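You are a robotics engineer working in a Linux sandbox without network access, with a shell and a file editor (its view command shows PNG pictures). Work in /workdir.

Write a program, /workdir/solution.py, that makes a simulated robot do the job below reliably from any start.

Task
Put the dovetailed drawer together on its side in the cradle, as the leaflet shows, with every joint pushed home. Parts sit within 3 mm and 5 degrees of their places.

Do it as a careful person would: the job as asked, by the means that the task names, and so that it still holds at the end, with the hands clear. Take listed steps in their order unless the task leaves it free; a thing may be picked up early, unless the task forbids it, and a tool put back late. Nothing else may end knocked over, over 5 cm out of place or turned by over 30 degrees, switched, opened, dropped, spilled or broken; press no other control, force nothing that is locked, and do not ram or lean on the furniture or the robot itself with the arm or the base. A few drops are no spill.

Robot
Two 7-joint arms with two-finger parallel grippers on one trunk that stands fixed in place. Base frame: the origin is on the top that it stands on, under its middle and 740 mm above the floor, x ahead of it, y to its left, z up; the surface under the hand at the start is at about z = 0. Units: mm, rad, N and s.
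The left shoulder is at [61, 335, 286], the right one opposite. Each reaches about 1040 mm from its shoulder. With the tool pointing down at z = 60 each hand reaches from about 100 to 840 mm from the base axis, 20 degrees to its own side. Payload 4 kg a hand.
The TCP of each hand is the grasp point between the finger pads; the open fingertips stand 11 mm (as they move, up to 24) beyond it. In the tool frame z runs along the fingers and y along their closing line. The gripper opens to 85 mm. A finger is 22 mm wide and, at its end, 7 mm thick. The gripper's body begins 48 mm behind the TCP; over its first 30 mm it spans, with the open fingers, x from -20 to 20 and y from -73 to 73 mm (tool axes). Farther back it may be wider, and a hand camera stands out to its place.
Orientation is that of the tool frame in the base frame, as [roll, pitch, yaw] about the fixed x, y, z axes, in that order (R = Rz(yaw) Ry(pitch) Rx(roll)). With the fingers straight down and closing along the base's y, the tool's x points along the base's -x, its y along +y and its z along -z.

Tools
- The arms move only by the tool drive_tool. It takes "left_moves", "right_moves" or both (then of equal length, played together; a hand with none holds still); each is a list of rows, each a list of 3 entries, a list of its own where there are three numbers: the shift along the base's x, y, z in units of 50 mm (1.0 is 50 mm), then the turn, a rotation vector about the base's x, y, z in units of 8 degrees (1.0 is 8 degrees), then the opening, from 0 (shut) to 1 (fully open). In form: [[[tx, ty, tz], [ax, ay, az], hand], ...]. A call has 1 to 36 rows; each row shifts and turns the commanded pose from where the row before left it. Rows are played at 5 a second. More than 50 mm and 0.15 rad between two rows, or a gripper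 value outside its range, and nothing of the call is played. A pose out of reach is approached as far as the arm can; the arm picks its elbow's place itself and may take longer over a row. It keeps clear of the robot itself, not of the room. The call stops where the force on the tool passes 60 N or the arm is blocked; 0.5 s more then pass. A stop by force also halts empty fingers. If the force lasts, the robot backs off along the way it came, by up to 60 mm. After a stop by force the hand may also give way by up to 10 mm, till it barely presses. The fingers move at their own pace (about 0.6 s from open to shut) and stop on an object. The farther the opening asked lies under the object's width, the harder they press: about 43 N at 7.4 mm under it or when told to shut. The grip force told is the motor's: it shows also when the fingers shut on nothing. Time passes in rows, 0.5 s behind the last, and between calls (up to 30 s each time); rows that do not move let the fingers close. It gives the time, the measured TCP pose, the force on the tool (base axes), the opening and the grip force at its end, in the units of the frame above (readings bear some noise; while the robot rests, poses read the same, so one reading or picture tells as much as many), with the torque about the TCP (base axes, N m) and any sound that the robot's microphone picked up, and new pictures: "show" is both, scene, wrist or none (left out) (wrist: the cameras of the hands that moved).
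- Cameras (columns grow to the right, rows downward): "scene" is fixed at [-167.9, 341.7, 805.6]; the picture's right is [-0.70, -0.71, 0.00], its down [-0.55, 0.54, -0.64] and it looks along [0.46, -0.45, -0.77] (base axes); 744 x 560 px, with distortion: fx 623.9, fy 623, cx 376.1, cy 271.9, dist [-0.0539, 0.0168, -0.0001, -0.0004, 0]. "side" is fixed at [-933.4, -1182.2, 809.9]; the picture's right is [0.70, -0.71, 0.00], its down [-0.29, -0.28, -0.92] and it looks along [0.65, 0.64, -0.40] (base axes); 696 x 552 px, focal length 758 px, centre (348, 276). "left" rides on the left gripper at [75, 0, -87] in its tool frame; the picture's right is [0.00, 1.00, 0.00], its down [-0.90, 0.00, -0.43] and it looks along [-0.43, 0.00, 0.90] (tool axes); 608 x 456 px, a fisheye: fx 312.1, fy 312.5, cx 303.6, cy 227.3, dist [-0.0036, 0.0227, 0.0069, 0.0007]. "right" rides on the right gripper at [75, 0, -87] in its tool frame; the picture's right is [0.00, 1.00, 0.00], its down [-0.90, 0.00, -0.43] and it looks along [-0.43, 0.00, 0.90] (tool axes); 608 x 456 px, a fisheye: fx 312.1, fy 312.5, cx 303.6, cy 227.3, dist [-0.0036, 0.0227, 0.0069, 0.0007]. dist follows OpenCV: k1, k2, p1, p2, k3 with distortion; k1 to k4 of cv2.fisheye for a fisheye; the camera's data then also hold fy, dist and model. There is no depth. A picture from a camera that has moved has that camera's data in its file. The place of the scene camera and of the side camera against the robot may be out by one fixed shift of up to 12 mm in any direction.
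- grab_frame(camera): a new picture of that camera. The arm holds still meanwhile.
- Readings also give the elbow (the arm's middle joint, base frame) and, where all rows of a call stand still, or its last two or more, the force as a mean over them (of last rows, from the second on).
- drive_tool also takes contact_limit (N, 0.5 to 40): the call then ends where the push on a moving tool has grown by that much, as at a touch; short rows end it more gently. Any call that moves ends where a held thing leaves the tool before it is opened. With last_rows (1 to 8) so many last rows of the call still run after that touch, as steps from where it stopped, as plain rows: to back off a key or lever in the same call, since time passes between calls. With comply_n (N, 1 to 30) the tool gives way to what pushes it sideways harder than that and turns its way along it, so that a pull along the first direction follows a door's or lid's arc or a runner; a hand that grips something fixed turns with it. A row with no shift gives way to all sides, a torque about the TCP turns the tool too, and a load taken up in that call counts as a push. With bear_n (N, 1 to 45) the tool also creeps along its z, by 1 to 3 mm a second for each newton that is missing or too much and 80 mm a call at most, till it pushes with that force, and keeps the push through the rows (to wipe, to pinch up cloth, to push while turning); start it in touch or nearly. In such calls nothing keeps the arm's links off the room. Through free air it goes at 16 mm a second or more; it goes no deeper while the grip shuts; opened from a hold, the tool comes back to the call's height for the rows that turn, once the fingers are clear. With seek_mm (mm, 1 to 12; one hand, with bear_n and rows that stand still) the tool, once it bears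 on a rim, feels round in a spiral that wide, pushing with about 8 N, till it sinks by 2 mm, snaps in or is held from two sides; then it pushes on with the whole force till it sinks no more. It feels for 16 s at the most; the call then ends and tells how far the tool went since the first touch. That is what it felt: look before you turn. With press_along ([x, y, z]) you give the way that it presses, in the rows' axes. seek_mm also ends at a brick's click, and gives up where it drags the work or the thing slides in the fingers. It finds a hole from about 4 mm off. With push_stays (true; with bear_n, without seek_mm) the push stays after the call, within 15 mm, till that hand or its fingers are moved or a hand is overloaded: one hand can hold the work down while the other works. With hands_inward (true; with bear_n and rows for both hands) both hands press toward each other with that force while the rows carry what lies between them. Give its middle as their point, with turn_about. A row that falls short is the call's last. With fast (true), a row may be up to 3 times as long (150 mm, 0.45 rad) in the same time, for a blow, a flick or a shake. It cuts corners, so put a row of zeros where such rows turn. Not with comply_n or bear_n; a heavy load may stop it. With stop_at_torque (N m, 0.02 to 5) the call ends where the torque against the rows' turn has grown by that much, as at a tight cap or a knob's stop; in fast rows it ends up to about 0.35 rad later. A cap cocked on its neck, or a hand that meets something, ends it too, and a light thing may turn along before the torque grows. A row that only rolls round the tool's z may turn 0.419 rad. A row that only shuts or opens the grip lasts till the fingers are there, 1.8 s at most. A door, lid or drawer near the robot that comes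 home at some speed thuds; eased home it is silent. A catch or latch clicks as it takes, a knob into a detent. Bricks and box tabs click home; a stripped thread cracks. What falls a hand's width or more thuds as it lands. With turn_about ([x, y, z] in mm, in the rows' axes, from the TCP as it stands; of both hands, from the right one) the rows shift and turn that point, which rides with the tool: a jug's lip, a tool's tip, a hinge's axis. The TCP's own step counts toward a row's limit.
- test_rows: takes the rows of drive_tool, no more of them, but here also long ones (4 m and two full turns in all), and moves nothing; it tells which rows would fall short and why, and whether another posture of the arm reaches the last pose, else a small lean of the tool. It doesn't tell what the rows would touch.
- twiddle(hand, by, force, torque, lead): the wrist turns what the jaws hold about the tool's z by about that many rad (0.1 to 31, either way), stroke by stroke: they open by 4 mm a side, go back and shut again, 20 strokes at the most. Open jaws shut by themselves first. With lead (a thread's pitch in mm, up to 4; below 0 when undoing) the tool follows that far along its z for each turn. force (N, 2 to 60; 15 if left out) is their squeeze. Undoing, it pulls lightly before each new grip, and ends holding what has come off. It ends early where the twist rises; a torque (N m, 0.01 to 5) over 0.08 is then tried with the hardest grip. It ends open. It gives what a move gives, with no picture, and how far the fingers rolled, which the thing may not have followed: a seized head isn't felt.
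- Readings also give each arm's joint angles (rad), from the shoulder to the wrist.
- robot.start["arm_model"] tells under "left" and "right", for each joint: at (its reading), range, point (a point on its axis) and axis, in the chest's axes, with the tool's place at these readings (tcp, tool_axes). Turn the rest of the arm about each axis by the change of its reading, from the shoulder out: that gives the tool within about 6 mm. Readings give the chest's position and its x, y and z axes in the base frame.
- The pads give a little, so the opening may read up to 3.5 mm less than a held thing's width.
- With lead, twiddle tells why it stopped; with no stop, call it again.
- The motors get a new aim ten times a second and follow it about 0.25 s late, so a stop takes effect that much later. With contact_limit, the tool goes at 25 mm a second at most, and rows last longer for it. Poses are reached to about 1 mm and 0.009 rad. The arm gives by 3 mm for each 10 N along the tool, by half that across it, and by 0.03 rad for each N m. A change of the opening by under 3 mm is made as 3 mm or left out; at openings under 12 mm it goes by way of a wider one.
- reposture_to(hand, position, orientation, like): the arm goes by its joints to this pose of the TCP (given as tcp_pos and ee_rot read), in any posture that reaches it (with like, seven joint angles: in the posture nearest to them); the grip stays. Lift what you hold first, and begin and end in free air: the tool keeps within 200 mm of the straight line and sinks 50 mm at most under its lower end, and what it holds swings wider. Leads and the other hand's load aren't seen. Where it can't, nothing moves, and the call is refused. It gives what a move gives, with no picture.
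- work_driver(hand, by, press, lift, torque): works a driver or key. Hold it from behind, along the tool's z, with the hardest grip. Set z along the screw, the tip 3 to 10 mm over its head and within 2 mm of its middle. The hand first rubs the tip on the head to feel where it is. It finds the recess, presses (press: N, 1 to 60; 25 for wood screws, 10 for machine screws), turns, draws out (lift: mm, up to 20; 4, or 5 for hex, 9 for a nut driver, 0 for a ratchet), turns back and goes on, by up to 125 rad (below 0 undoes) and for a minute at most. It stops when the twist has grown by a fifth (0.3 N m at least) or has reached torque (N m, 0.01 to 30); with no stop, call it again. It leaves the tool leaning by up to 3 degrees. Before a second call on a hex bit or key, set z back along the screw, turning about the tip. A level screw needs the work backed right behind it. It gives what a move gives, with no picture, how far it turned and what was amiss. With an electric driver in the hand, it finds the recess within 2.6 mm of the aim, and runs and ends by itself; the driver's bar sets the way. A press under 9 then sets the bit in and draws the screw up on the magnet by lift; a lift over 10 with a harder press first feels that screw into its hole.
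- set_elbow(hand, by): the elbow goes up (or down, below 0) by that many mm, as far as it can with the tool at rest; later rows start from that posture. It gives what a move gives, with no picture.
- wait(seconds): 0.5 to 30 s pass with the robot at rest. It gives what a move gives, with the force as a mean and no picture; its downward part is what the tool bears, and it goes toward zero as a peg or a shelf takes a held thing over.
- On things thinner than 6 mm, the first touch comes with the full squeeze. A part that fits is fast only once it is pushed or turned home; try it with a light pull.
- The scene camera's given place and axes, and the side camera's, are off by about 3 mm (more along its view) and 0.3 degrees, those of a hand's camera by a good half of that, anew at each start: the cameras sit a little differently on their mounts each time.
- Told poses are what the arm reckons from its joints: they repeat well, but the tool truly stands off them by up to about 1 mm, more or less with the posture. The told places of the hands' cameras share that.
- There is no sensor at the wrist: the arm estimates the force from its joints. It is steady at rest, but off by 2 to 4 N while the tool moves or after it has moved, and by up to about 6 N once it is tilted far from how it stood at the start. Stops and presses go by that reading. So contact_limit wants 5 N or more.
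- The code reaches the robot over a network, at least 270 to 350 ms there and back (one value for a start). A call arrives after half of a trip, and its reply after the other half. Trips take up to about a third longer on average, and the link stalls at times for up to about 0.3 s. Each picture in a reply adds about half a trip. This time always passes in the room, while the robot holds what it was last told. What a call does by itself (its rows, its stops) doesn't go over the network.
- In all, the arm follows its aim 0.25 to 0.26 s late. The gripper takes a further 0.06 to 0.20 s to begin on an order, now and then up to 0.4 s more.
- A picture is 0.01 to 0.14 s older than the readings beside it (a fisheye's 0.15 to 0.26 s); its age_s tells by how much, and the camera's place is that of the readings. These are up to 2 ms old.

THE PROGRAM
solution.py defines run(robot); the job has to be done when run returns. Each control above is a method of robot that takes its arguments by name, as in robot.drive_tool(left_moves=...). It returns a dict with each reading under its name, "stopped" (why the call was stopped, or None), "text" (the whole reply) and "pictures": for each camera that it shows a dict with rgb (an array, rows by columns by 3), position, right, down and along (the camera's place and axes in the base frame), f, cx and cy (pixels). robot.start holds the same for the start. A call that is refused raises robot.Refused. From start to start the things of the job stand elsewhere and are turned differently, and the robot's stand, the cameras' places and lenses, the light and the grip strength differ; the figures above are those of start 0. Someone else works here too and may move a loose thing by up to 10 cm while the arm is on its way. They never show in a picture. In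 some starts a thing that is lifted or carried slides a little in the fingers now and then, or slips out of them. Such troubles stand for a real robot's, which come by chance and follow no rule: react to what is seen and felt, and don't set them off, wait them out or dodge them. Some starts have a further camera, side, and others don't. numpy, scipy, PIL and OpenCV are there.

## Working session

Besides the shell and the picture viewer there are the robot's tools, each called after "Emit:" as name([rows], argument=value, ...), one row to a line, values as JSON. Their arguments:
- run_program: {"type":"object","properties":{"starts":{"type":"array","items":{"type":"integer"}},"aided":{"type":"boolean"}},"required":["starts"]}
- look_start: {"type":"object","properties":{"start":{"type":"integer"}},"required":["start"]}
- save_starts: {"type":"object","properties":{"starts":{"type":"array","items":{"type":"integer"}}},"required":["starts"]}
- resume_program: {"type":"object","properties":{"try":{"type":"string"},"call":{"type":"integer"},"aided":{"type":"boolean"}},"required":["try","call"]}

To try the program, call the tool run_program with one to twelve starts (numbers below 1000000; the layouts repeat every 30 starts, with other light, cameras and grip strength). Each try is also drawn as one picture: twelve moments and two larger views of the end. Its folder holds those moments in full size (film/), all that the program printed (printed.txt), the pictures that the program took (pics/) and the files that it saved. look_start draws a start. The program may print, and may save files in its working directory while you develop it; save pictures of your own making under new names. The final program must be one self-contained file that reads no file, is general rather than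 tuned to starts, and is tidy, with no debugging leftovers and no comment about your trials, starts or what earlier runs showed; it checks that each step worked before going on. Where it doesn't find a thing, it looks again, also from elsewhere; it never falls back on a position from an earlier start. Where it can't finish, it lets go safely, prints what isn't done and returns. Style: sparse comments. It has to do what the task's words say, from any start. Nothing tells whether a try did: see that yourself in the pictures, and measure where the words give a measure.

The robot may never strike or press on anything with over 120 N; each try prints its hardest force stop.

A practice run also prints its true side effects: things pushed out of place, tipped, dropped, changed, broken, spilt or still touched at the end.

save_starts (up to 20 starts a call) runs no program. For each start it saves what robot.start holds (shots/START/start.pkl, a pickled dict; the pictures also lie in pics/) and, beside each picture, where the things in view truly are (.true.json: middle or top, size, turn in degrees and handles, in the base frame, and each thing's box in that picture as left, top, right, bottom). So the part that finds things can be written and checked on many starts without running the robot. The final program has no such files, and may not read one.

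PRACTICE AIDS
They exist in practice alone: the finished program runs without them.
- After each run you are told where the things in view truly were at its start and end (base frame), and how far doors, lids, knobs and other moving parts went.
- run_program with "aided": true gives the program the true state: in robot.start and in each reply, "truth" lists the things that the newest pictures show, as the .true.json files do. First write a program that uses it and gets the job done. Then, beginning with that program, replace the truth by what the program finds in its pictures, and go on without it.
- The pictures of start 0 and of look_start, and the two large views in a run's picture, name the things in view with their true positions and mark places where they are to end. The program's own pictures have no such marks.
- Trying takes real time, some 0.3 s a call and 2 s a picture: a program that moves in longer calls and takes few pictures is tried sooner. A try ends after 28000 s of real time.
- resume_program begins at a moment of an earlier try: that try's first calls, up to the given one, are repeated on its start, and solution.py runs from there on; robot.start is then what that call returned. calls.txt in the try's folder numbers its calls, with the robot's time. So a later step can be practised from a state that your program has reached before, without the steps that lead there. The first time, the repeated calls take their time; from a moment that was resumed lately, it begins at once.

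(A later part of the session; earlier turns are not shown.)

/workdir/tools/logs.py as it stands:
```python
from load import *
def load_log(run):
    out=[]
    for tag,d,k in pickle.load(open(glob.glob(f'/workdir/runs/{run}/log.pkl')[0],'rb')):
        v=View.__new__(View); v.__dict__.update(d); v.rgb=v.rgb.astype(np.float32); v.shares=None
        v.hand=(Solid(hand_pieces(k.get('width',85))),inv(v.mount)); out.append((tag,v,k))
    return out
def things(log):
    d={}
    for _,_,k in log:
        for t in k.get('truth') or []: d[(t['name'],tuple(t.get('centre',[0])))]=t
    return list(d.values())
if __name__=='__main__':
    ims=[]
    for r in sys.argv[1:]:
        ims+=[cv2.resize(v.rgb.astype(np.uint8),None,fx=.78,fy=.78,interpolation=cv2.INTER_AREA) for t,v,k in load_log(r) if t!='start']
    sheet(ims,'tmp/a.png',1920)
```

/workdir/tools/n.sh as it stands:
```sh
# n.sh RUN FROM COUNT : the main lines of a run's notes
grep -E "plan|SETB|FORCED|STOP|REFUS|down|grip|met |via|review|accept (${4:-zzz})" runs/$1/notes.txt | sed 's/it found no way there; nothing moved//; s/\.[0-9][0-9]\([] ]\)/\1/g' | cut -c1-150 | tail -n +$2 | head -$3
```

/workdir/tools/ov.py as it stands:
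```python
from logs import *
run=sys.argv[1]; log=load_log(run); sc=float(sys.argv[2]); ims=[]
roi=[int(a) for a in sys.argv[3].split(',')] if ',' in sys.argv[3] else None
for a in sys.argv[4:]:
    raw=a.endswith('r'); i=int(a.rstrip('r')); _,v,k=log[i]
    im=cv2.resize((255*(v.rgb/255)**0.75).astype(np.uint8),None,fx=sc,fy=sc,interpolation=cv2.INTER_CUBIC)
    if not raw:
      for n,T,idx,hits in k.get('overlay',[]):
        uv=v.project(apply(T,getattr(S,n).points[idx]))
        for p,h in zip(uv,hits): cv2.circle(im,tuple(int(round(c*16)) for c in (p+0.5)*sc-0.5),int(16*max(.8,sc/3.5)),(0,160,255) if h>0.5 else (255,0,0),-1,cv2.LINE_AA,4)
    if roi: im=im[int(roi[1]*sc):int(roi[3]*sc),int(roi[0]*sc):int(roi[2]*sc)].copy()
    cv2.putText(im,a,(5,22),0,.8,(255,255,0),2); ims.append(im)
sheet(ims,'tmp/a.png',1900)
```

Emit:
run_program(starts=[163,174,195,182,184,185,187,191,192,194], aided=true)

```text
start 163: the program ran to its end; ended at 1155 s after 368 calls; force stops 0; side effects: none; picture: runs/037_start163/film.png
truly, at the start (base frame, mm): drawer front middle [474.0, -68.0, 15.0], turned -72.0 degrees; drawer back middle [374.0, 145.0, 68.0], turned 25.0 degrees; drawer bottom middle [282.0, -236.0, 60.0], turned -6.0 degrees; divider middle [283.0, 103.0, 60.0], turned 25.0 degrees; divider middle [329.0, 124.0, 60.0], turned 25.0 degrees; upper drawer side middle [390.0, -462.0, 9.0], turned -82.0 degrees; drawer leaflet middle [612.0, -293.0, 133.0], turned -84.0 degrees; slotted block middle [306.0, 113.0, 15.0], turned 25.0 degrees; carton leaflet middle [631.0, 255.0, 133.0], turned 90.0 degrees; slim diamond middle [470.0, 275.0, 10.0], turned -83.0 degrees; lower drawer side middle [320.0, -80.0, 15.0], turned -90.0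 degrees; board rest middle [370.0, -375.0, 7.0], turned -90.0 degrees; panel block middle [282.0, -239.0, 15.0], turned -96.0 degrees; slim diamond middle [375.0, 322.0, 10.0], turned -86.0 degrees; slim diamond middle [280.0, 275.0, 10.0], turned -96.0 degrees; slim diamond middle [470.0, 370.0, 10.0], turned -99.0 degrees
truly, at the end (base frame, mm): drawer front middle [320.0, 18.0, 69.0], turned -90.0 degrees; drawer back middle [319.0, -170.0, 69.0], turned -90.0 degrees; drawer bottom middle [338.0, -81.0, 69.0], turned -90.0 degrees; divider middle [312.0, -109.0, 69.0], turned 90.0 degrees; divider middle [313.0, -53.0, 69.0], turned -90.0 degrees; upper drawer side middle [320.0, -81.0, 123.0], turned -90.0 degrees; slim diamond middle [280.0, 370.0, 10.0], turned -82.0 degrees; ten-sided frame middle [335.0, 550.0, 12.0], turned -90.0 degrees; slim diamond middle [375.0, 322.0, 10.0], turned -86.0 degrees; slim diamond middle [280.0, 275.0, 10.0], turned -96.0 degrees; board rest middle [373.0, -369.0, 7.0], turned -87.0 degrees; slim diamond middle [470.0, 370.0, 10.0], turned -99.0 degrees; slim diamond middle [470.0, 275.0, 10.0], turned -83.0 degrees; panel block middle [282.0, -239.0, 15.0], turned -96.0 degrees
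Setback: the upper side slipped out of the fingers.
The drawer is together.
fitted [1, 1, 1, 1, 1, 1] calls 368 views 93

start 174: the program ran to its end; ended at 3521 s after 727 calls; force stops 0; side effects: none; picture: runs/037_start174/film.png
truly, at the start (base frame, mm): drawer front middle [226.0, 173.0, 28.0], turned -138.0 degrees; drawer back middle [422.0, 209.0, 68.0], turned -5.0 degrees; drawer bottom middle [401.0, -194.0, 60.0], turned 19.0 degrees; divider middle [322.0, 218.0, 60.0], turned -5.0 degrees; divider middle [372.0, 213.0, 60.0], turned -5.0 degrees; upper drawer side middle [434.0, -375.0, 18.0], turned 47.0 degrees; carton leaflet middle [631.0, 305.0, 133.0], turned 90.0 degrees; slim diamond middle [470.0, 325.0, 10.0], turned -83.0 degrees; drawer leaflet middle [637.0, -141.0, 133.0], turned -90.0 degrees; panel block middle [402.0, -196.0, 15.0], turned -71.0 degrees; slotted block middle [347.0, 215.0, 15.0], turned -5.0 degrees; slim diamond middle [375.0, 372.0, 10.0], turned -86.0 degrees; lower drawer side middle [320.0, -30.0, 15.0], turned -90.0 degrees; slim diamond middle [470.0, 420.0, 10.0], turned -99.0 degrees; slim diamond middle [280.0, 325.0, 10.0], turned -96.0 degrees; board rest middle [370.0, -325.0, 7.0], turned -90.0 degrees
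truly, at the end (base frame, mm): drawer front middle [319.0, 68.0, 69.0], turned -90.0 degrees; drawer back middle [321.0, -120.0, 69.0], turned -90.0 degrees; drawer bottom middle [339.0, -31.0, 69.0], turned 90.0 degrees; divider middle [313.0, -3.0, 69.0], turned -89.0 degrees; divider middle [314.0, -59.0, 69.0], turned -89.0 degrees; upper drawer side middle [436.0, -375.0, 18.0], turned 49.0 degrees; slim diamond middle [280.0, 420.0, 10.0], turned -82.0 degrees; slim diamond middle [375.0, 372.0, 10.0], turned -86.0 degrees; slim diamond middle [280.0, 325.0, 10.0], turned -96.0 degrees; ten-sided frame middle [335.0, 600.0, 12.0], turned -90.0 degrees; slim diamond middle [470.0, 420.0, 10.0], turned -99.0 degrees; slim diamond middle [470.0, 325.0, 10.0], turned -83.0 degrees; board rest middle [370.0, -325.0, 7.0], turned -90.0 degrees; slotted block middle [346.0, 215.0, 15.0], turned -5.0 degrees
Setback: the front isn't where it was seen.
Setback: the front didn't stay where it was put.
Setback: the place for the front is out of reach.
Setback: the place for the front is out of reach.
Setback: the place for the front is out of reach.
Setback: the place for the front is out of reach.
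Setback: the front didn't stay where it was put.
The front leans; setting it upright.
Setback: the upper side lies otherwise than was thought.
Setback: there is no way to take hold of the upper side.
Setback: there is no way to take hold of the upper side.
Setback: there is no way to take hold of the upper side.
Setback: there is no way to take hold of the upper side.
Setback: there is no way to take hold of the upper side.
Setback: there is no way to take hold of the upper side.
Setback: there is no way to take hold of the upper side.
Setback: there is no way to take hold of the upper side.
Setback: there is no way to take hold of the upper side.
Setback: there is no way to take hold of the upper side.
Setback: there is no way to take hold of the upper side.
Setback: there is no way to take hold of the upper side.
Setback: there is no way to take hold of the upper side.
Not done: upper side.
fitted [1, 1, 1, 1, 1, 0] calls 727 views 277

start 195: the program ran to its end; ended at 1070 s after 258 calls; force stops 0; side effects: none; picture: runs/037_start195/film.png
truly, at the start (base frame, mm): drawer front middle [179.0, -68.0, 15.0], turned -88.0 degrees; drawer back middle [347.0, 141.0, 68.0], turned -30.0 degrees; drawer bottom middle [321.0, -186.0, 60.0], turned 6.0 degrees; divider middle [260.0, 190.0, 60.0], turned -30.0 degrees; divider middle [304.0, 165.0, 60.0], turned -30.0 degrees; upper drawer side middle [404.0, -409.0, 14.0], turned -123.0 degrees; drawer leaflet middle [633.0, -171.0, 133.0], turned -88.0 degrees; panel block middle [321.0, -189.0, 15.0], turned -84.0 degrees; board rest middle [329.0, -344.0, 7.0], turned -106.0 degrees; lower drawer side middle [320.0, -30.0, 15.0], turned -90.0 degrees; slotted block middle [282.0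, 178.0, 15.0], turned -30.0 degrees; slim diamond middle [280.0, 325.0, 10.0], turned -96.0 degrees; slim diamond middle [470.0, 325.0, 10.0], turned -83.0 degrees; slim diamond middle [375.0, 372.0, 10.0], turned -86.0 degrees; carton leaflet middle [631.0, 305.0, 133.0], turned 90.0 degrees
truly, at the end (base frame, mm): drawer front middle [174.0, -228.0, 28.0], turned -150.0 degrees; drawer back middle [347.0, 141.0, 68.0], turned -30.0 degrees; drawer bottom middle [321.0, -186.0, 60.0], turned 6.0 degrees; divider middle [260.0, 190.0, 60.0], turned -30.0 degrees; divider middle [304.0, 165.0, 60.0], turned -30.0 degrees; upper drawer side middle [404.0, -409.0, 14.0], turned -123.0 degrees; slim diamond middle [280.0, 420.0, 10.0], turned -82.0 degrees; slim diamond middle [375.0, 372.0, 10.0], turned -86.0 degrees; slim diamond middle [280.0, 325.0, 10.0], turned -96.0 degrees; ten-sided frame middle [335.0, 600.0, 12.0], turned -90.0 degrees; slim diamond middle [470.0, 420.0, 10.0], turned -99.0 degrees; board rest middle [329.0, -344.0, 7.0], turned -106.0 degrees; slim diamond middle [470.0, 325.0, 10.0], turned -83.0 degrees; slotted block middle [282.0, 178.0, 15.0], turned -30.0 degrees
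Setback: the front slipped out of the fingers.
Setback: the front isn't where it was seen.
Setback: the place for the front is out of reach.
The front isn't home.
Setback: the place for the front is out of reach.
Setback: the place for the front is out of reach.
Setback: the place for the front is out of reach.
Setback: the place for the front is out of reach.
Setback: the place for the front is out of reach.
Setback: the place for the front is out of reach.
Setback: the place for the front is out of reach.
Not done: front, back, bottom, first divider, second divider, upper side.
fitted [0, 0, 0, 0, 0, 0] calls 258 views 67

start 182: the program ran to its end; ended at 667 s after 206 calls; force stops 0; side effects: none; picture: runs/037_start182/film.png
truly, at the start (base frame, mm): drawer front middle [139.0, 143.0, 60.0], turned -131.0 degrees; drawer back middle [428.0, 287.0, 68.0], turned 9.0 degrees; drawer bottom middle [252.0, -154.0, 60.0], turned 9.0 degrees; divider middle [330.0, 271.0, 60.0], turned 9.0 degrees; divider middle [379.0, 279.0, 60.0], turned 9.0 degrees; upper drawer side middle [290.0, -347.0, 10.0], turned 93.0 degrees; carton leaflet middle [631.0, 355.0, 133.0], turned 90.0 degrees; lower drawer side middle [320.0, 20.0, 15.0], turned -90.0 degrees; slim diamond middle [470.0, 375.0, 10.0], turned -83.0 degrees; slim diamond middle [470.0, 470.0, 10.0], turned -99.0 degrees; slim diamond middle [375.0, 422.0, 10.0], turned -86.0 degrees; panel block middle [252.0, -157.0, 15.0], turned -81.0 degrees; slotted block middle [354.0, 275.0, 15.0], turned 9.0 degrees; drawer leaflet middle [604.0, -215.0, 133.0], turned -92.0 degrees; slim diamond middle [280.0, 375.0, 10.0], turned -96.0 degrees; slim diamond middle [280.0, 470.0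, 10.0], turned -82.0 degrees
truly, at the end (base frame, mm): drawer front middle [319.0, 119.0, 69.0], turned -90.0 degrees; drawer back middle [319.0, -70.0, 69.0], turned -90.0 degrees; drawer bottom middle [338.0, 21.0, 69.0], turned -90.0 degrees; divider middle [313.0, 48.0, 69.0], turned -90.0 degrees; divider middle [313.0, -8.0, 69.0], turned -90.0 degrees; upper drawer side middle [319.0, 20.0, 123.0], turned -90.0 degrees; slim diamond middle [280.0, 470.0, 10.0], turned -82.0 degrees; slim diamond middle [280.0, 375.0, 10.0], turned -96.0 degrees; slim diamond middle [375.0, 422.0, 10.0], turned -86.0 degrees; slim diamond middle [470.0, 470.0, 10.0], turned -99.0 degrees; slotted block middle [354.0, 275.0, 15.0], turned 9.0 degrees; slim diamond middle [470.0, 375.0, 10.0], turned -83.0 degrees; ten-sided frame middle [335.0, 650.0, 12.0], turned -90.0 degrees; board rest middle [302.0, -292.0, 7.0], turned -124.0 degrees
The drawer is together.
fitted [1, 1, 1, 1, 1, 1] calls 206 views 53

start 184: the program ran to its end; ended at 687 s after 234 calls; force stops 0; side effects: none; picture: runs/037_start184/film.png
truly, at the start (base frame, mm): drawer front middle [178.0, 190.0, 60.0], turned -143.0 degrees; drawer back middle [439.0, 97.0, 68.0], turned -12.0 degrees; drawer bottom middle [408.0, -249.0, 60.0], turned 13.0 degrees; divider middle [341.0, 117.0, 60.0], turned -12.0 degrees; divider middle [390.0, 107.0, 60.0], turned -12.0 degrees; upper drawer side middle [281.0, -467.0, 6.0], turned 171.0 degrees; slotted block middle [366.0, 112.0, 15.0], turned -12.0 degrees; slim diamond middle [470.0, 275.0, 10.0], turned -83.0 degrees; carton leaflet middle [631.0, 255.0, 133.0], turned 90.0 degrees; slim diamond middle [375.0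, 322.0, 10.0], turned -86.0 degrees; slim diamond middle [280.0, 275.0, 10.0], turned -96.0 degrees; slim diamond middle [470.0, 370.0, 10.0], turned -99.0 degrees; panel block middle [408.0, -251.0, 15.0], turned -77.0 degrees; drawer leaflet middle [630.0, -275.0, 133.0], turned -90.0 degrees; lower drawer side middle [320.0, -80.0, 15.0], turned -90.0 degrees; slim diamond middle [280.0, 370.0, 10.0], turned -82.0 degrees
truly, at the end (base frame, mm): drawer front middle [320.0, 19.0, 69.0], turned -90.0 degrees; drawer back middle [319.0, -169.0, 69.0], turned -90.0 degrees; drawer bottom middle [339.0, -80.0, 69.0], turned 90.0 degrees; divider middle [313.0, -52.0, 69.0], turned -90.0 degrees; divider middle [313.0, -108.0, 69.0], turned -90.0 degrees; upper drawer side middle [320.0, -80.0, 123.0], turned -90.0 degrees; slim diamond middle [280.0, 370.0, 10.0], turned -82.0 degrees; ten-sided frame middle [335.0, 550.0, 12.0], turned -90.0 degrees; slim diamond middle [375.0, 322.0, 10.0], turned -86.0 degrees; board rest middle [370.0, -375.0, 7.0], turned -90.0 degrees; slim diamond middle [280.0, 275.0, 10.0], turned -96.0 degrees; slim diamond middle [470.0, 370.0, 10.0], turned -99.0 degrees; slim diamond middle [470.0, 275.0, 10.0], turned -83.0 degrees
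The drawer is together.
fitted [1, 1, 1, 1, 1, 1] calls 234 views 57

start 185: the program ran to its end; ended at 676 s after 210 calls; force stops 0; side effects: none; picture: runs/037_start185/film.png
truly, at the start (base frame, mm): drawer front middle [326.0, -24.0, 60.0], turned -123.0 degrees; drawer back middle [356.0, 266.0, 68.0], turned -10.0 degrees; drawer bottom middle [222.0, -159.0, 60.0], turned 30.0 degrees; divider middle [257.0, 282.0, 60.0], turned -10.0 degrees; divider middle [306.0, 274.0, 60.0], turned -10.0 degrees; upper drawer side middle [303.0, -353.0, 15.0], turned -128.0 degrees; drawer leaflet middle [528.0, -106.0, 133.0], turned -89.0 degrees; carton leaflet middle [531.0, 355.0, 133.0], turned 90.0 degrees; slotted block middle [282.0, 278.0, 15.0], turned -10.0 degrees; slim diamond middle [370.0, 375.0, 10.0], turned -83.0 degrees; panel block middle [223.0, -161.0, 15.0], turned -60.0 degrees; board rest middle [270.0, -275.0, 7.0], turned -90.0 degrees; slim diamond middle [275.0, 422.0, 10.0], turned -86.0 degrees; slim diamond middle [370.0, 470.0, 10.0], turned -99.0 degrees; lower drawer side middle [220.0, 20.0, 15.0], turned -90.0 degrees; slim diamond middle [180.0, 375.0, 10.0], turned -96.0 degrees
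truly, at the end (base frame, mm): drawer front middle [219.0, 119.0, 69.0], turned -90.0 degrees; drawer back middle [219.0, -69.0, 69.0], turned -90.0 degrees; drawer bottom middle [238.0, 20.0, 69.0], turned 90.0 degrees; divider middle [213.0, 48.0, 69.0], turned 90.0 degrees; divider middle [212.0, -8.0, 69.0], turned -90.0 degrees; upper drawer side middle [219.0, 20.0, 123.0], turned -90.0 degrees; slim diamond middle [275.0, 422.0, 10.0], turned -86.0 degrees; slim diamond middle [370.0, 470.0, 10.0], turned -99.0 degrees; slim diamond middle [370.0, 375.0, 10.0], turned -83.0 degrees; slim diamond middle [180.0, 470.0, 10.0], turned -82.0 degrees; slim diamond middle [180.0, 375.0, 10.0], turned -96.0 degrees; carton leaflet middle [531.0, 355.0, 133.0], turned 90.0 degrees; slotted block middle [282.0, 278.0, 15.0], turned -10.0 degrees; ten-sided frame middle [235.0, 650.0, 12.0], turned -90.0 degrees; board rest middle [270.0, -275.0, 7.0], turned -90.0 degrees
The drawer is together.
fitted [1, 1, 1, 1, 1, 1] calls 210 views 53

start 187: the program ran to its end; ended at 619 s after 196 calls; force stops 0; side effects: none; picture: runs/037_start187/film.png
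truly, at the start (base frame, mm): drawer front middle [125.0, 86.0, 60.0], turned 159.0 degrees; drawer back middle [452.0, 177.0, 68.0], turned -26.0 degrees; drawer bottom middle [354.0, -156.0, 60.0], turned 34.0 degrees; divider middle [362.0, 220.0, 60.0], turned -26.0 degrees; divider middle [407.0, 199.0, 60.0], turned -26.0 degrees; upper drawer side middle [369.0, -412.0, 6.0], turned -41.0 degrees; drawer leaflet middle [638.0, -161.0, 133.0], turned -89.0 degrees; panel block middle [355.0, -158.0, 15.0], turned -56.0 degrees; slotted block middle [384.0, 209.0, 15.0], turned -26.0 degrees; board rest middle [370.0, -275.0, 7.0], turned -90.0 degrees; lower drawer side middle [320.0, 20.0, 15.0], turned -90.0 degrees; slim diamond middle [470.0, 375.0, 10.0], turned -83.0 degrees; slim diamond middle [280.0, 375.0, 10.0], turned -96.0 degrees; carton leaflet middle [631.0, 355.0, 133.0], turned 90.0 degrees; slim diamond middle [375.0, 422.0, 10.0], turned -86.0 degrees; slim diamond middle [470.0, 470.0, 10.0], turned -99.0 degrees
truly, at the end (base frame, mm): drawer front middle [320.0, 119.0, 69.0], turned -90.0 degrees; drawer back middle [319.0, -69.0, 69.0], turned -90.0 degrees; drawer bottom middle [339.0, 20.0, 69.0], turned 90.0 degrees; divider middle [314.0, 48.0, 69.0], turned -90.0 degrees; divider middle [313.0, -8.0, 69.0], turned -90.0 degrees; upper drawer side middle [320.0, 20.0, 123.0], turned -90.0 degrees; slim diamond middle [280.0, 470.0, 10.0], turned -82.0 degrees; slim diamond middle [280.0, 375.0, 10.0], turned -96.0 degrees; slim diamond middle [375.0, 422.0, 10.0], turned -86.0 degrees; slim diamond middle [470.0, 470.0, 10.0], turned -99.0 degrees; slim diamond middle [470.0, 375.0, 10.0], turned -83.0 degrees; ten-sided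 frame middle [335.0, 650.0, 12.0], turned -90.0 degrees; slotted block middle [384.0, 210.0, 15.0], turned -26.0 degrees; board rest middle [370.0, -275.0, 7.0], turned -90.0 degrees; carton leaflet middle [631.0, 355.0, 133.0], turned 90.0 degrees
The drawer is together.
fitted [1, 1, 1, 1, 1, 1] calls 196 views 53

start 191: the program ran to its end; ended at 654 s after 200 calls; force stops 0; side effects: none; picture: runs/037_start191/film.png
truly, at the start (base frame, mm): drawer front middle [348.0, 79.0, 60.0], turned -157.0 degrees; drawer back middle [392.0, 188.0, 68.0], turned -6.0 degrees; drawer bottom middle [325.0, -196.0, 60.0], turned 14.0 degrees; divider middle [292.0, 198.0, 60.0], turned -6.0 degrees; divider middle [342.0, 193.0, 60.0], turned -6.0 degrees; upper drawer side middle [329.0, -329.0, 20.0], turned -177.0 degrees; drawer leaflet middle [580.0, -170.0, 133.0], turned -101.0 degrees; carton leaflet middle [581.0, 305.0, 133.0], turned 90.0 degrees; panel block middle [325.0, -198.0, 15.0], turned -76.0 degrees; slotted block middle [317.0, 196.0, 15.0], turned -6.0 degrees; slim diamond middle [420.0, 325.0, 10.0], turned -83.0 degrees; board rest middle [357.0, -346.0, 7.0], turned -86.0 degrees; lower drawer side middle [270.0, -30.0, 15.0], turned -90.0 degrees; slim diamond middle [325.0, 372.0, 10.0], turned -86.0 degrees; slim diamond middle [420.0, 420.0, 10.0], turned -99.0 degrees; slim diamond middle [230.0, 325.0, 10.0], turned -96.0 degrees
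truly, at the end (base frame, mm): drawer front middle [269.0, 69.0, 69.0], turned -89.0 degrees; drawer back middle [270.0, -119.0, 69.0], turned -90.0 degrees; drawer bottom middle [289.0, -29.0, 69.0], turned 90.0 degrees; divider middle [263.0, -58.0, 69.0], turned -90.0 degrees; divider middle [263.0, -2.0, 69.0], turned -90.0 degrees; upper drawer side middle [270.0, -30.0, 123.0], turned -90.0 degrees; slim diamond middle [230.0, 420.0, 10.0], turned -82.0 degrees; slim diamond middle [325.0, 372.0, 10.0], turned -86.0 degrees; slim diamond middle [420.0, 420.0, 10.0], turned -99.0 degrees; slim diamond middle [230.0, 325.0, 10.0], turned -96.0 degrees; ten-sided frame middle [285.0, 600.0, 12.0], turned -90.0 degrees; slim diamond middle [420.0, 325.0, 10.0], turned -83.0 degrees; board rest middle [357.0, -346.0, 7.0], turned -86.0 degrees; carton leaflet middle [581.0, 305.0, 133.0], turned 90.0 degrees; slotted block middle [317.0, 196.0, 15.0], turned -6.0 degrees
The drawer is together.
fitted [1, 1, 1, 1, 1, 1] calls 200 views 53

start 192: the program ran to its end; ended at 742 s after 253 calls; force stops 0; side effects: none; picture: runs/037_start192/film.png
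truly, at the start (base frame, mm): drawer front middle [75.0, 134.0, 60.0], turned -105.0 degrees; drawer back middle [379.0, 154.0, 68.0], turned 8.0 degrees; drawer bottom middle [164.0, -248.0, 60.0], turned 3.0 degrees; divider middle [280.0, 140.0, 60.0], turned 8.0 degrees; divider middle [329.0, 147.0, 60.0], turned 8.0 degrees; upper drawer side middle [193.0, -487.0, 6.0], turned 178.0 degrees; drawer leaflet middle [507.0, -199.0, 133.0], turned -87.0 degrees; carton leaflet middle [531.0, 255.0, 133.0], turned 90.0 degrees; slotted block middle [305.0, 144.0, 15.0], turned 8.0 degrees; slim diamond middle [370.0, 275.0, 10.0], turned -83.0 degrees; board rest middle [270.0, -375.0, 7.0], turned -90.0 degrees; slim diamond middle [370.0, 370.0, 10.0], turned -99.0 degrees; slim diamond middle [275.0, 322.0, 10.0], turned -86.0 degrees; slim diamond middle [180.0, 275.0, 10.0], turned -96.0 degrees; panel block middle [164.0, -250.0, 15.0], turned -87.0 degrees; lower drawer side middle [220.0, -80.0, 15.0], turned -90.0 degrees
truly, at the end (base frame, mm): drawer front middle [219.0, 18.0, 69.0], turned -89.0 degrees; drawer back middle [220.0, -170.0, 69.0], turned -90.0 degrees; drawer bottom middle [238.0, -80.0, 69.0], turned 90.0 degrees; divider middle [213.0, -109.0, 69.0], turned -90.0 degrees; divider middle [213.0, -53.0, 69.0], turned -90.0 degrees; upper drawer side middle [219.0, -81.0, 123.0], turned -90.0 degrees; slim diamond middle [370.0, 370.0, 10.0], turned -99.0 degrees; ten-sided frame middle [235.0, 550.0, 12.0], turned -90.0 degrees; slim diamond middle [275.0, 322.0, 10.0], turned -86.0 degrees; slim diamond middle [180.0, 370.0, 10.0], turned -82.0 degrees; board rest middle [270.0, -375.0, 7.0], turned -90.0 degrees; slim diamond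 middle [370.0, 275.0, 10.0], turned -83.0 degrees; slim diamond middle [180.0, 275.0, 10.0], turned -96.0 degrees; carton leaflet middle [531.0, 255.0, 133.0], turned 90.0 degrees; parquetry leaflet middle [539.0, 710.0, 133.0], turned -90.0 degrees
The second divider isn't home.
The drawer is together.
fitted [1, 1, 1, 1, 1, 1] calls 253 views 64

start 194: the program ran to its end; ended at 931 s after 269 calls; force stops 0; side effects: none; picture: runs/037_start194/film.png
truly, at the start (base frame, mm): drawer front middle [409.0, -189.0, 60.0], turned 162.0 degrees; drawer back middle [366.0, 86.0, 68.0], turned 17.0 degrees; drawer bottom middle [211.0, -303.0, 60.0], turned -30.0 degrees; divider middle [270.0, 56.0, 60.0], turned 17.0 degrees; divider middle [318.0, 71.0, 60.0], turned 17.0 degrees; upper drawer side middle [212.0, -530.0, 6.0], turned -61.0 degrees; slotted block middle [294.0, 64.0, 15.0], turned 17.0 degrees; lower drawer side middle [270.0, -130.0, 15.0], turned -90.0 degrees; drawer leaflet middle [571.0, -259.0, 133.0], turned -86.0 degrees; board rest middle [320.0, -425.0, 7.0], turned -90.0 degrees; slim diamond middle [420.0, 225.0, 10.0], turned -83.0 degrees; carton leaflet middle [581.0, 205.0, 133.0], turned 90.0 degrees; panel block middle [209.0, -305.0, 15.0], turned -120.0 degrees; slim diamond middle [230.0, 225.0, 10.0], turned -96.0 degrees; slim diamond middle [325.0, 272.0, 10.0], turned -86.0 degrees; slim diamond middle [420.0, 320.0, 10.0], turned -99.0 degrees
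truly, at the end (base frame, mm): drawer front middle [270.0, -31.0, 69.0], turned -90.0 degrees; drawer back middle [270.0, -219.0, 69.0], turned -90.0 degrees; drawer bottom middle [289.0, -130.0, 69.0], turned 90.0 degrees; divider middle [263.0, -157.0, 69.0], turned 90.0 degrees; divider middle [263.0, -101.0, 69.0], turned 90.0 degrees; upper drawer side middle [270.0, -129.0, 123.0], turned -90.0 degrees; ten-sided frame middle [285.0, 500.0, 12.0], turned -90.0 degrees; board rest middle [320.0, -425.0, 7.0], turned -90.0 degrees; slim diamond middle [230.0, 320.0, 10.0], turned -82.0 degrees; slim diamond middle [420.0, 320.0, 10.0], turned -99.0 degrees; slim diamond middle [325.0, 272.0, 10.0], turned -86.0 degrees; panel block middle [210.0, -304.0, 15.0], turned -120.0 degrees; slim diamond middle [230.0, 225.0, 10.0], turned -96.0 degrees; slim diamond middle [420.0, 225.0, 10.0], turned -83.0 degrees; broad diamond middle [420.0, 680.0, 10.0], turned -99.0 degrees; parquetry leaflet middle [589.0, 660.0, 133.0], turned -90.0 degrees
Setback: the upper side slipped out of the fingers.
Setback: the upper side slipped out of the fingers.
The drawer is together.
fitted [1, 1, 1, 1, 1, 1] calls 269 views 83
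```

```bash
cd /workdir && bash tools/n.sh 037_start174 1 75 "front\|upper" | cut -c1-150
```

```text
#19 v9 plan front hand=left span=12 direct=False start=[239 143 46 | 1 1 2299] end=[190 -22 46 | 0 -0 1571]
#25 v11 grip front width=12 squeeze=27 force=[ 2.1  1.7 -0.2]
#31 v12 down front off=[-0 0 -0 | 3 -1 2] f=[-0.3  2.9 -1.1]
#38 v15 plan front hand=left span=12 direct=False start=[189 22 47 | 411 -408 1528] end=[184 80 44 | 0 1047 -0]
#41 v17 SETBACK the front isn't where it was seen 
#64 v28 plan front hand=left span=12 direct=False start=[148 119 45 | 618 -621 1480] end=[204 -103 29 | -206 767 496]
#70 v30 grip front width=12 squeeze=27 force=[ 1.7 -0.8  2.7]
#77 v31 down front off=[-0 0 2 | -1 -6 -1] f=[ 1.2  0.9 -1.3]
#86 v34 SETBACK the front didn't stay where it was put 
#108 v45 plan front hand=left span=12 direct=False start=[173 -122 105 | -1331 -365 -2305] end=[214 -210 28 | -410 410 1532]
#116 v47 grip front width=12 squeeze=27 force=[-0.5  0.  -0.6]
#117 v47 SETBACK the place for the front is out of reach 
#118 v47 SETBACK the place for the front is out of reach 
#118 v47 SETBACK the place for the front is out of reach 
#118 v47 SETBACK the place for the front is out of reach 
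#122 v48 down front off=[-0 -0 0 | 2 2 -1] f=[ 0.2 -0.4  0.4]
#131 v51 plan front hand=left span=12 direct=False start=[192 -24 47 | 67 -258 524] end=[205 106 47 | 137 -237 1041]
#139 v53 grip front width=12 squeeze=27 force=[ 0.1  0.4 -1.2]
#143 v54 down front off=[0 0 0 | 2 -4 -2] f=[-0.2  1.   0.3]
#150 v57 plan front hand=left span=12 direct=False start=[197 94 46 | 279 -473 1025] end=[208 8 44 | 0 1047 -0]
#156 v59 grip front width=12 squeeze=27 force=[ 0.6 -0.1  1.4]
#163 v60 down front off=[0 0 6 | -0 -4 -2] f=[ 1.6 -2.1  1.5]
#170 v63 SETBACK the front didn't stay where it was put 
#193 v74 plan front hand=right span=12 direct=True start=[159 10 108 | -2 0 -51] end=[319 58 119 | 0 -4 -0]
#198 v76 grip front width=12 squeeze=27 force=[-0.3  1.4 -0.9]
#219 v81 review front fit=q0 c0 m0 n859 off=[0 1 -1 | -5 2 1] ok=True leans=False
#219 v81 plan back hand=left span=12 direct=True start=[421 208 117 | 0 1 1486] end=[319 -120 119 | 0 -4 -0]
#230 v83 grip back width=12 squeeze=28 force=[-0.2  0.5 -0.8]
#256 v90 review front fit=q0 c0 m0 n864 off=[-0 0 -0 | -2 0 -2] ok=True leans=False
#256 v90 review back fit=q0 c0 m0 n808 off=[0 -0 -0 | 1 2 2] ok=True leans=False
#256 v90 plan bottom hand=right span=4 direct=True start=[400 -192 101 | 13 -73 -2808] end=[339 -30 111 | 3 -3 -1571]
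#266 v92 grip bottom width=4 squeeze=23 force=[-0.6 -0.4  1. ]
#294 v97 review front fit=q0 c0 m0 n861 off=[0 0 -1 | -195 3 6] ok=True leans=True
#294 v97 review back fit=q0 c0 m0 n713 off=[0 -0 -0 | 73 4 -2] ok=True leans=True
#294 v97 review bottom fit=q0 c0 m0 n430 off=[0 -0 -2 | -2 4 2] ok=True leans=False
#312 v99 review front fit=q0 c0 m0 n611 off=[-0 0 -1 | -7 1 -3] ok=True leans=False
#312 v99 review back fit=q0 c0 m0 n516 off=[0 -0 -0 | -2 3 -2] ok=True leans=False
#312 v99 review bottom fit=q0 c0 m0 n269 off=[0 0 -1 | -2 1 2] ok=True leans=False
#312 v99 plan first divider hand=left span=8 direct=True start=[322 217 101 | 5 7 1473] end=[313 -3 110 | 0 -4 -0]
#323 v101 grip first divider width=8 squeeze=28 force=[ 2.1  0.2 -0.6]
#367 v110 review front fit=q0 c0 m0 n616 off=[-0 0 -1 | -3 1 0] ok=True leans=False
#367 v110 review back fit=q0 c0 m0 n516 off=[0 -0 -0 | 2 2 -3] ok=True leans=False
#367 v110 review bottom fit=q0 c0 m0 n269 off=[0 -0 -1 | -1 1 2] ok=True leans=False
#367 v110 review first divider fit=q0 c0 m0 n391 off=[0 0 -1 | -1 1 5] ok=True leans=False
#367 v110 plan second divider hand=left span=8 direct=True start=[371 213 101 | -3 -1 1482] end=[313 -58 110 | 0 -4 -0]
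#373 v112 grip second divider width=8 squeeze=27 force=[1.7 2.2 1.9]
#395 v117 review front fit=q0 c0 m0 n627 off=[-0 0 -1 | -3 1 2] ok=True leans=False
#395 v117 review back fit=q0 c0 m0 n516 off=[0 -0 -0 | 2 2 -0] ok=True leans=False
#395 v117 review bottom fit=q0 c0 m0 n269 off=[0 -0 -1 | -2 0 2] ok=True leans=False
#395 v117 review first divider fit=q0 c0 m0 n392 off=[-0 0 -0 | 1 -0 6] ok=True leans=False
#395 v117 review second divider fit=q0 c0 m0 n386 off=[1 -0 -2 | -2 0 6] ok=True leans=False
#395 v117 plan upper side hand=right span=56 direct=True start=[435 -377 28 | 217 8 833] end=[319 -30 132 | 3 -3 -1571]
#401 v118 SETBACK the upper side lies otherwise than was thought 
#405 v120 review front fit=q0 c0 m0 n612 off=[0 0 -1 | -5 0 -2] ok=True leans=False
#405 v120 review back fit=q0 c0 m0 n507 off=[0 -0 -0 | -2 3 -2] ok=True leans=False
#405 v120 review bottom fit=q0 c0 m0 n264 off=[0 0 -1 | -3 0 3] ok=True leans=False
#405 v120 review first divider fit=q0 c0 m0 n386 off=[0 -0 -2 | -8 2 5] ok=True leans=False
#405 v120 review second divider fit=q0 c0 m0 n346 off=[1 -0 -1 | -5 0 7] ok=True leans=False
#405 v120 SETBACK there is no way to take hold of the upper side 
#431 v133 review front fit=q0 c0 m0 n616 off=[0 -0 -1 | -6 0 -1] ok=True leans=False
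#431 v133 review back fit=q0 c0 m0 n507 off=[0 -0 -0 | -3 3 -4] ok=True leans=False
#431 v133 review bottom fit=q0 c0 m0 n270 off=[0 0 -1 | -2 1 2] ok=True leans=False
#431 v133 review first divider fit=q0 c0 m0 n403 off=[-0 -0 0 | -6 2 2] ok=True leans=False
#431 v133 review second divider fit=q0 c0 m0 n402 off=[1 -0 0 | -5 -0 5] ok=True leans=False
#431 v133 SETBACK there is no way to take hold of the upper side 
#458 v146 review front fit=q0 c0 m0 n595 off=[-0 0 -1 | -5 1 0] ok=True leans=False
#458 v146 review back fit=q0 c0 m0 n515 off=[0 0 -0 | -1 5 -0] ok=True leans=False
#458 v146 review bottom fit=q0 c0 m0 n268 off=[0 0 -2 | -3 2 3] ok=True leans=False
#458 v146 review first divider fit=q0 c0 m0 n388 off=[0 0 -2 | -9 4 6] ok=True leans=False
#458 v146 review second divider fit=q0 c0 m0 n393 off=[1 -0 -0 | -5 0 7] ok=True leans=False
#458 v146 SETBACK there is no way to take hold of the upper side 
#484 v159 review front fit=q0 c0 m0 n594 off=[0 0 -1 | -8 2 -1] ok=True leans=False
#484 v159 review back fit=q0 c0 m0 n507 off=[0 -0 -0 | -4 2 -2] ok=True leans=False
#484 v159 review bottom fit=q0 c0 m0 n266 off=[0 0 -1 | -3 0 3] ok=True leans=False
#484 v159 review first divider fit=q0 c0 m0 n403 off=[-0 -0 0 | -6 2 3] ok=True leans=False
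```

```bash
cd /workdir && bash tools/n.sh 037_start195 1 50 "front" | cut -c1-150; grep -E "upper" runs/037_start174/notes.txt | head -12 | cut -c1-150
```

```text
#19 v9 accept front ok=True fit=q0 c0 m0 n1759 pose=[180 -74 21 | -652 -1482 711]
#19 v9 plan front hand=right span=50 direct=False start=[180 -74 21 | 0 -3 42] end=[166 56 22 | -2 -3 -1005]
#23 v10 accept front ok=True fit=q0 c0 m0 n576 pose=[180 -74 21 | -657 -1483 713]
#24 v11 accept front ok=True fit=q0 c0 m0 n1141 pose=[180 -74 22 | -656 -1481 713]
#27 v11 grip front width=44 squeeze=42 force=[-0.8  1.1  1.2]
#28 v11 STOP stopped in row 4 (right hand): the held thing left the tool; the commanded pose is now the measured one f=[-1.1 -3.  13.8]
#29 v11 SETBACK the front slipped out of the fingers 
#51 v22 accept front ok=True fit=q0 c0 m0 n1793 pose=[193 -127 5 | 1333 -1000 -987]
#51 v22 plan front hand=left span=56 direct=False start=[193 -127 21 | -5 -6 290] end=[166 8 21 | -0 0 1047]
#55 v23 accept front ok=True fit=q0 c0 m0 n434 pose=[191 -127 6 | 1325 -999 -988]
#56 v24 accept front ok=True fit=q0 c0 m0 n866 pose=[192 -126 6 | 1325 -998 -989]
#59 v24 grip front width=55 squeeze=42 force=[ 0.5 -0.5 -2.2]
#65 v25 down front off=[0 0 0 | -1 -4 -0] f=[-1.7  1.8 -1.3]
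#72 v28 accept front ok=True fit=q0 c0 m0 n1277 pose=[166 7 6 | 524 1923 1925]
#72 v28 plan front hand=left span=56 direct=False start=[166 7 20 | -406 713 986] end=[202 72 59 | 1012 -271 2443]
#74 v29 accept front ok=False fit=q0 c0 m0 n443 pose=[164 11 6 | 508 1908 1931]
#74 v29 SETBACK the front isn't where it was seen 
#100 v40 accept front ok=True fit=q0 c0 m0 n1713 pose=[175 64 6 | 1533 -427 -411]
#100 v40 plan front hand=left span=56 direct=False start=[190 90 22 | 266 -485 1014] end=[173 -122 29 | -546 946 946]
#104 v41 accept front ok=True fit=q0 c0 m0 n434 pose=[173 65 6 | 1526 -421 -421]
#105 v42 accept front ok=True fit=q0 c0 m0 n862 pose=[173 65 6 | 1529 -423 -417]
#108 v42 grip front width=55 squeeze=42 force=[-0.5  0.7  2.8]
#111 v42 via left share=0 y=-15 spin=0.97
#113 v42 via left share=0 y=35 spin=1.07
#114 v42 via left share=0 y=-60 spin=0.98
#115 v42 SETBACK the place for the front is out of reach 
#119 v43 down front off=[-0 0 -0 | 1 1 0] f=[ 0.3 -3.  -2.9]
#128 v43 STOP out of reach f=[-1.2  1.   1.7]
#129 v43 STOP out of reach f=[-1.3  2.6  0. ]
#131 v43 via right share=0 y=-302 spin=-3.06
#131 v43 via right share=0 y=-302 spin=-1.65
#137 v43 STOP out of reach f=[-0.8  1.1  0.7]
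#138 v43 via right share=0 y=-301 spin=2.94
#142 v43 via right share=0 y=-308 spin=-2.71
#146 v43 via right share=0 y=-305 spin=-1.28
#149 v43 STOP out of reach f=[ 0.7  1.2 -0.7]
#151 v43 via right share=0 y=-302 spin=3.11
#151 v43 via right share=0 y=-303 spin=-2.01
#151 v43 via right share=0 y=-302 spin=1.96
#151 v43 via right share=0 y=-232 spin=-0.43
#156 v45 accept front ok=True fit=q0 c0 m0 n887 pose=[167 -232 5 | 1517 407 423]
#156 v45 plan front hand=right span=56 direct=False start=[175 -245 19 | 540 931 -940] end=[417 8 74 | -0 -524 -0]
#158 v46 accept front ok=True fit=q0 c0 m0 n440 pose=[166 -232 4 | 1527 416 416]
#159 v47 accept front ok=True fit=q0 c0 m0 n885 pose=[166 -233 4 | 1524 422 414]
#162 v47 grip front width=55 squeeze=42 force=[ 0.8 -0.1  3.4]
#171 v48 down front off=[-0 -0 2 | 0 1 -2] f=[-1.2 -1.3 -0.2]
#183 v51 accept front ok=True fit=q0 c0 m0 n1198 pose=[428 7 59 | -3 1 1564]
#183 v51 plan front hand=left span=12 direct=True start=[428 7 108 | -3 1 1564] end=[321 59 119 | -5 -4 -1]
#185 v52 accept front ok=True fit=q0 c0 m0 n294 pose=[428 7 59 | -3 0 1567]
#186 v53 accept front ok=True fit=q0 c0 m0 n578 pose=[428 7 59 | -3 -0 1567]
#19 v9 accept upper side ok=True fit=q0.90 c0.97 m0.90 n1776 pose=[434.89 -375.37 19.04 | 200 -184 2395]
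#64 v28 accept upper side ok=True fit=q0.92 c0.97 m0.92 n1732 pose=[434.54 -375.67 18.83 | 200 -184 2396]
#108 v45 accept upper side ok=True fit=q0.92 c0.97 m0.92 n1722 pose=[434.85 -376.14 19.13 | 197 -184 2395]
#193 v74 accept upper side ok=True fit=q0.88 c0.97 m0.88 n1840 pose=[434.57 -376.00 18.97 | 199 -184 2396]
#395 v117 plan upper side hand=right span=56.00 direct=True start=[435.43 -377.76 28.13 | 217 8 833] end=[319.91 -30.78 132.90 | 3 -3 -1571]
#401 v118 accept upper side ok=True fit=q0.75 c0.96 m0.75 n484 pose=[436.61 -375.78 18.23 | 532 -201 2377]
#401 v118 approach upper side off=[-1.49 -1.48 -0.58 | 80 -246 1]
#401 v118 SETBACK the upper side lies otherwise than was thought 
#405 v120 SETBACK there is no way to take hold of the upper side 
#428 v131 accept upper side ok=True fit=q0.80 c0.98 m0.80 n1863 pose=[436.26 -376.68 18.44 | 537 -202 2376]
#431 v133 SETBACK there is no way to take hold of the upper side 
#455 v144 accept upper side ok=True fit=q0.81 c0.98 m0.81 n1822 pose=[436.08 -376.56 18.44 | 540 -199 2376]
```

```bash
cd /workdir && export OMP_NUM_THREADS=1 OPENBLAS_NUM_THREADS=1 && sed -n '/^#183 v51/,$p' runs/037_start195/notes.txt | cut -c1-170 | head -60; python tools/ov.py 037_start174 1 x 118r 128r 129r
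```

```text
#183 v51 accept front ok=True fit=q0.78 c0.75 m0.78 n1198 pose=[428.80 7.05 59.03 | -3 1 1564]
#183 v51 plan front hand=left span=12.00 direct=True start=[428.75 7.17 108.67 | -3 1 1564] end=[321.13 59.70 119.57 | -5 -4 -1]
#184 v51 swing left extra=0 t=838.70
#185 v52 accept front ok=True fit=q0.89 c0.88 m0.89 n294 pose=[428.69 7.56 59.38 | -3 0 1567]
#185 v52 approach front off=[0.51 0.11 0.35 | -0 -1 3]
#186 v53 accept front ok=True fit=q0.89 c0.90 m0.89 n578 pose=[428.70 7.76 59.26 | -3 -0 1567]
#186 v53 approach front off=[0.20 -0.01 -0.13 | -1 0 -1]
#189 v53 grip front width=12.00 squeeze=42.50 force=[ 1.6  1.8 -1.8]
#192 v53 swing left extra=0 t=857.10
#193 v54 slip front firm=q0.77 n194 x=[ 0.25 -0.02 -3.7 ] best=q0.77 n194 bx=[ 0.25 -0.02 -3.7 ] moved=False
#193 v54 sight front fit=q0.84 n852 x=([-1.59 0.34 -1.24 | 2 -1 1] [-0.10 0.01 0.39 | 2 -3 0])
#196 v55 slip front firm=q0.73 n193 x=[-0.01  0.01  1.26] best=q0.73 n193 bx=[-0.01  0.01  1.26] moved=False
#196 v55 sight front fit=q0.84 n1754 x=([-1.85 0.16 -0.98 | 3 2 -0] [-0.10 0.00 0.39 | 2 -3 1])
#198 v56 slip front firm=q0.77 n193 x=[-0.01 -0.   -1.08] best=q0.77 n193 bx=[-0.01 -0.   -1.08] moved=False
#198 v56 sight front fit=q0.83 n2569 x=([-1.91 0.15 -0.72 | 2 4 -0] [-0.09 -0.00 0.38 | 2 -3 1])
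#199 v56 land  tries=1
#199 v56 lined front miss=[-0.19 -0.01 14.46 | 3 -1 -1]
#200 v56 sink front to=6.50 miss=[-0.49 0.19 10.56 | 3 -1 -0] f=[-0.5  2.2  0.1] stop=True
#201 v57 slip front firm=q0.76 n194 x=[ 0.1  -0.07 -1.  ] best=q0.76 n194 bx=[ 0.1  -0.07 -1.  ] moved=False
#208 v57 land  tries=6
#208 v57 lined front miss=[0.36 0.09 14.16 | -1 -2 -1]
#209 v57 sink front to=6.50 miss=[0.36 0.39 6.76 | -1 -2 -1] f=[ 1.9  0.9 -2.6] stop=False
#210 v57 sink front to=-2 miss=[0.51 0.08 -1.14 | -3 -1 -1] f=[ 1.3  1.  -1.3] stop=False
#211 v57 press front miss=[0.61 -0.01 -1.24 | -1 -1 -1] force=[-0.1  2.5  7.6]
#212 v57 relax front miss=[0.61 0.09 -1.24 | -1 -1 -1] force=[0.9 1.6 0.9]
#216 v59 review front fit=q0.61 c0.83 m0.00 n852 off=[0.27 1.04 -0.59 | -1 3 1] ok=False leans=False
#216 v59 plan front hand=right span=12.00 direct=False start=[320.36 59.98 116.02 | 1202 -1 -2902] end=[189.88 -273.37 28.00 | 815 -471 1968]
#219 v59 swing left extra=90 t=927.00
#221 v59 swing right extra=135 t=934.40
#222 v60 accept front ok=True fit=q0.87 c0.87 m0.81 n274 pose=[319.68 60.73 68.13 | -1 3141 5]
#222 v60 approach front off=[0.69 0.79 0.12 | -4 -1 -1]
#223 v61 accept front ok=True fit=q0.85 c0.87 m0.83 n453 pose=[319.86 60.27 68.55 | 1 3140 3]
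#223 v61 approach front off=[-0.18 -0.46 -0.41 | 1 -1 2]
#226 v61 grip front width=12.00 squeeze=42.80 force=[-1.3 -0.4 -1.9]
#231 v61 swing right extra=90 t=957.50
#232 v62 slip front firm=q0.62 n94 x=[ 0.15 -1.38 -3.76] best=q0.62 n94 bx=[ 0.15 -1.38 -3.76] moved=False
#234 v62 down front off=[-0.15 -0.20 0.12 | 3 -2 0] f=[1.  1.7 3.4]
#238 v62 swing right extra=0 t=979.50
#240 v63 swing right extra=0 t=984.10
#241 v64 accept front ok=True fit=q0.66 c0.71 m0.66 n847 pose=[167.11 -232.51 27.97 | -817 -1411 -813]
#241 v64 plan front hand=left span=12.00 direct=False start=[182.28 -258.67 46.62 | -276 -473 -1021] end=[175.33 -143.83 29.12 | -546 946 946]
#242 v64 swing right extra=0 t=1003.40
#244 v64 swing left extra=90 t=1020.40
#245 v65 accept front ok=True fit=q0.83 c0.77 m0.83 n227 pose=[164.84 -231.49 27.97 | -823 -1413 -814]
#245 v65 approach front off=[-0.01 -1.45 2.01 | -4 -5 1]
#246 v66 accept front ok=True fit=q0.82 c0.83 m0.82 n445 pose=[165.10 -231.83 28.27 | -823 -1414 -814]
#246 v66 approach front off=[0.30 0.06 -0.42 | -0 -1 -1]
#249 v66 grip front width=12.00 squeeze=42.90 force=[ 0.  -3.  -4.4]
#250 v66 SETBACK the place for the front is out of reach 
#251 v66 SETBACK the place for the front is out of reach 
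#251 v66 SETBACK the place for the front is out of reach 
#251 v66 SETBACK the place for the front is out of reach 
#251 v66 SETBACK the place for the front is out of reach 
#251 v66 SETBACK the place for the front is out of reach 
#251 v66 SETBACK the place for the front is out of reach 
#257 v66 swing left extra=0 t=1068.40
```

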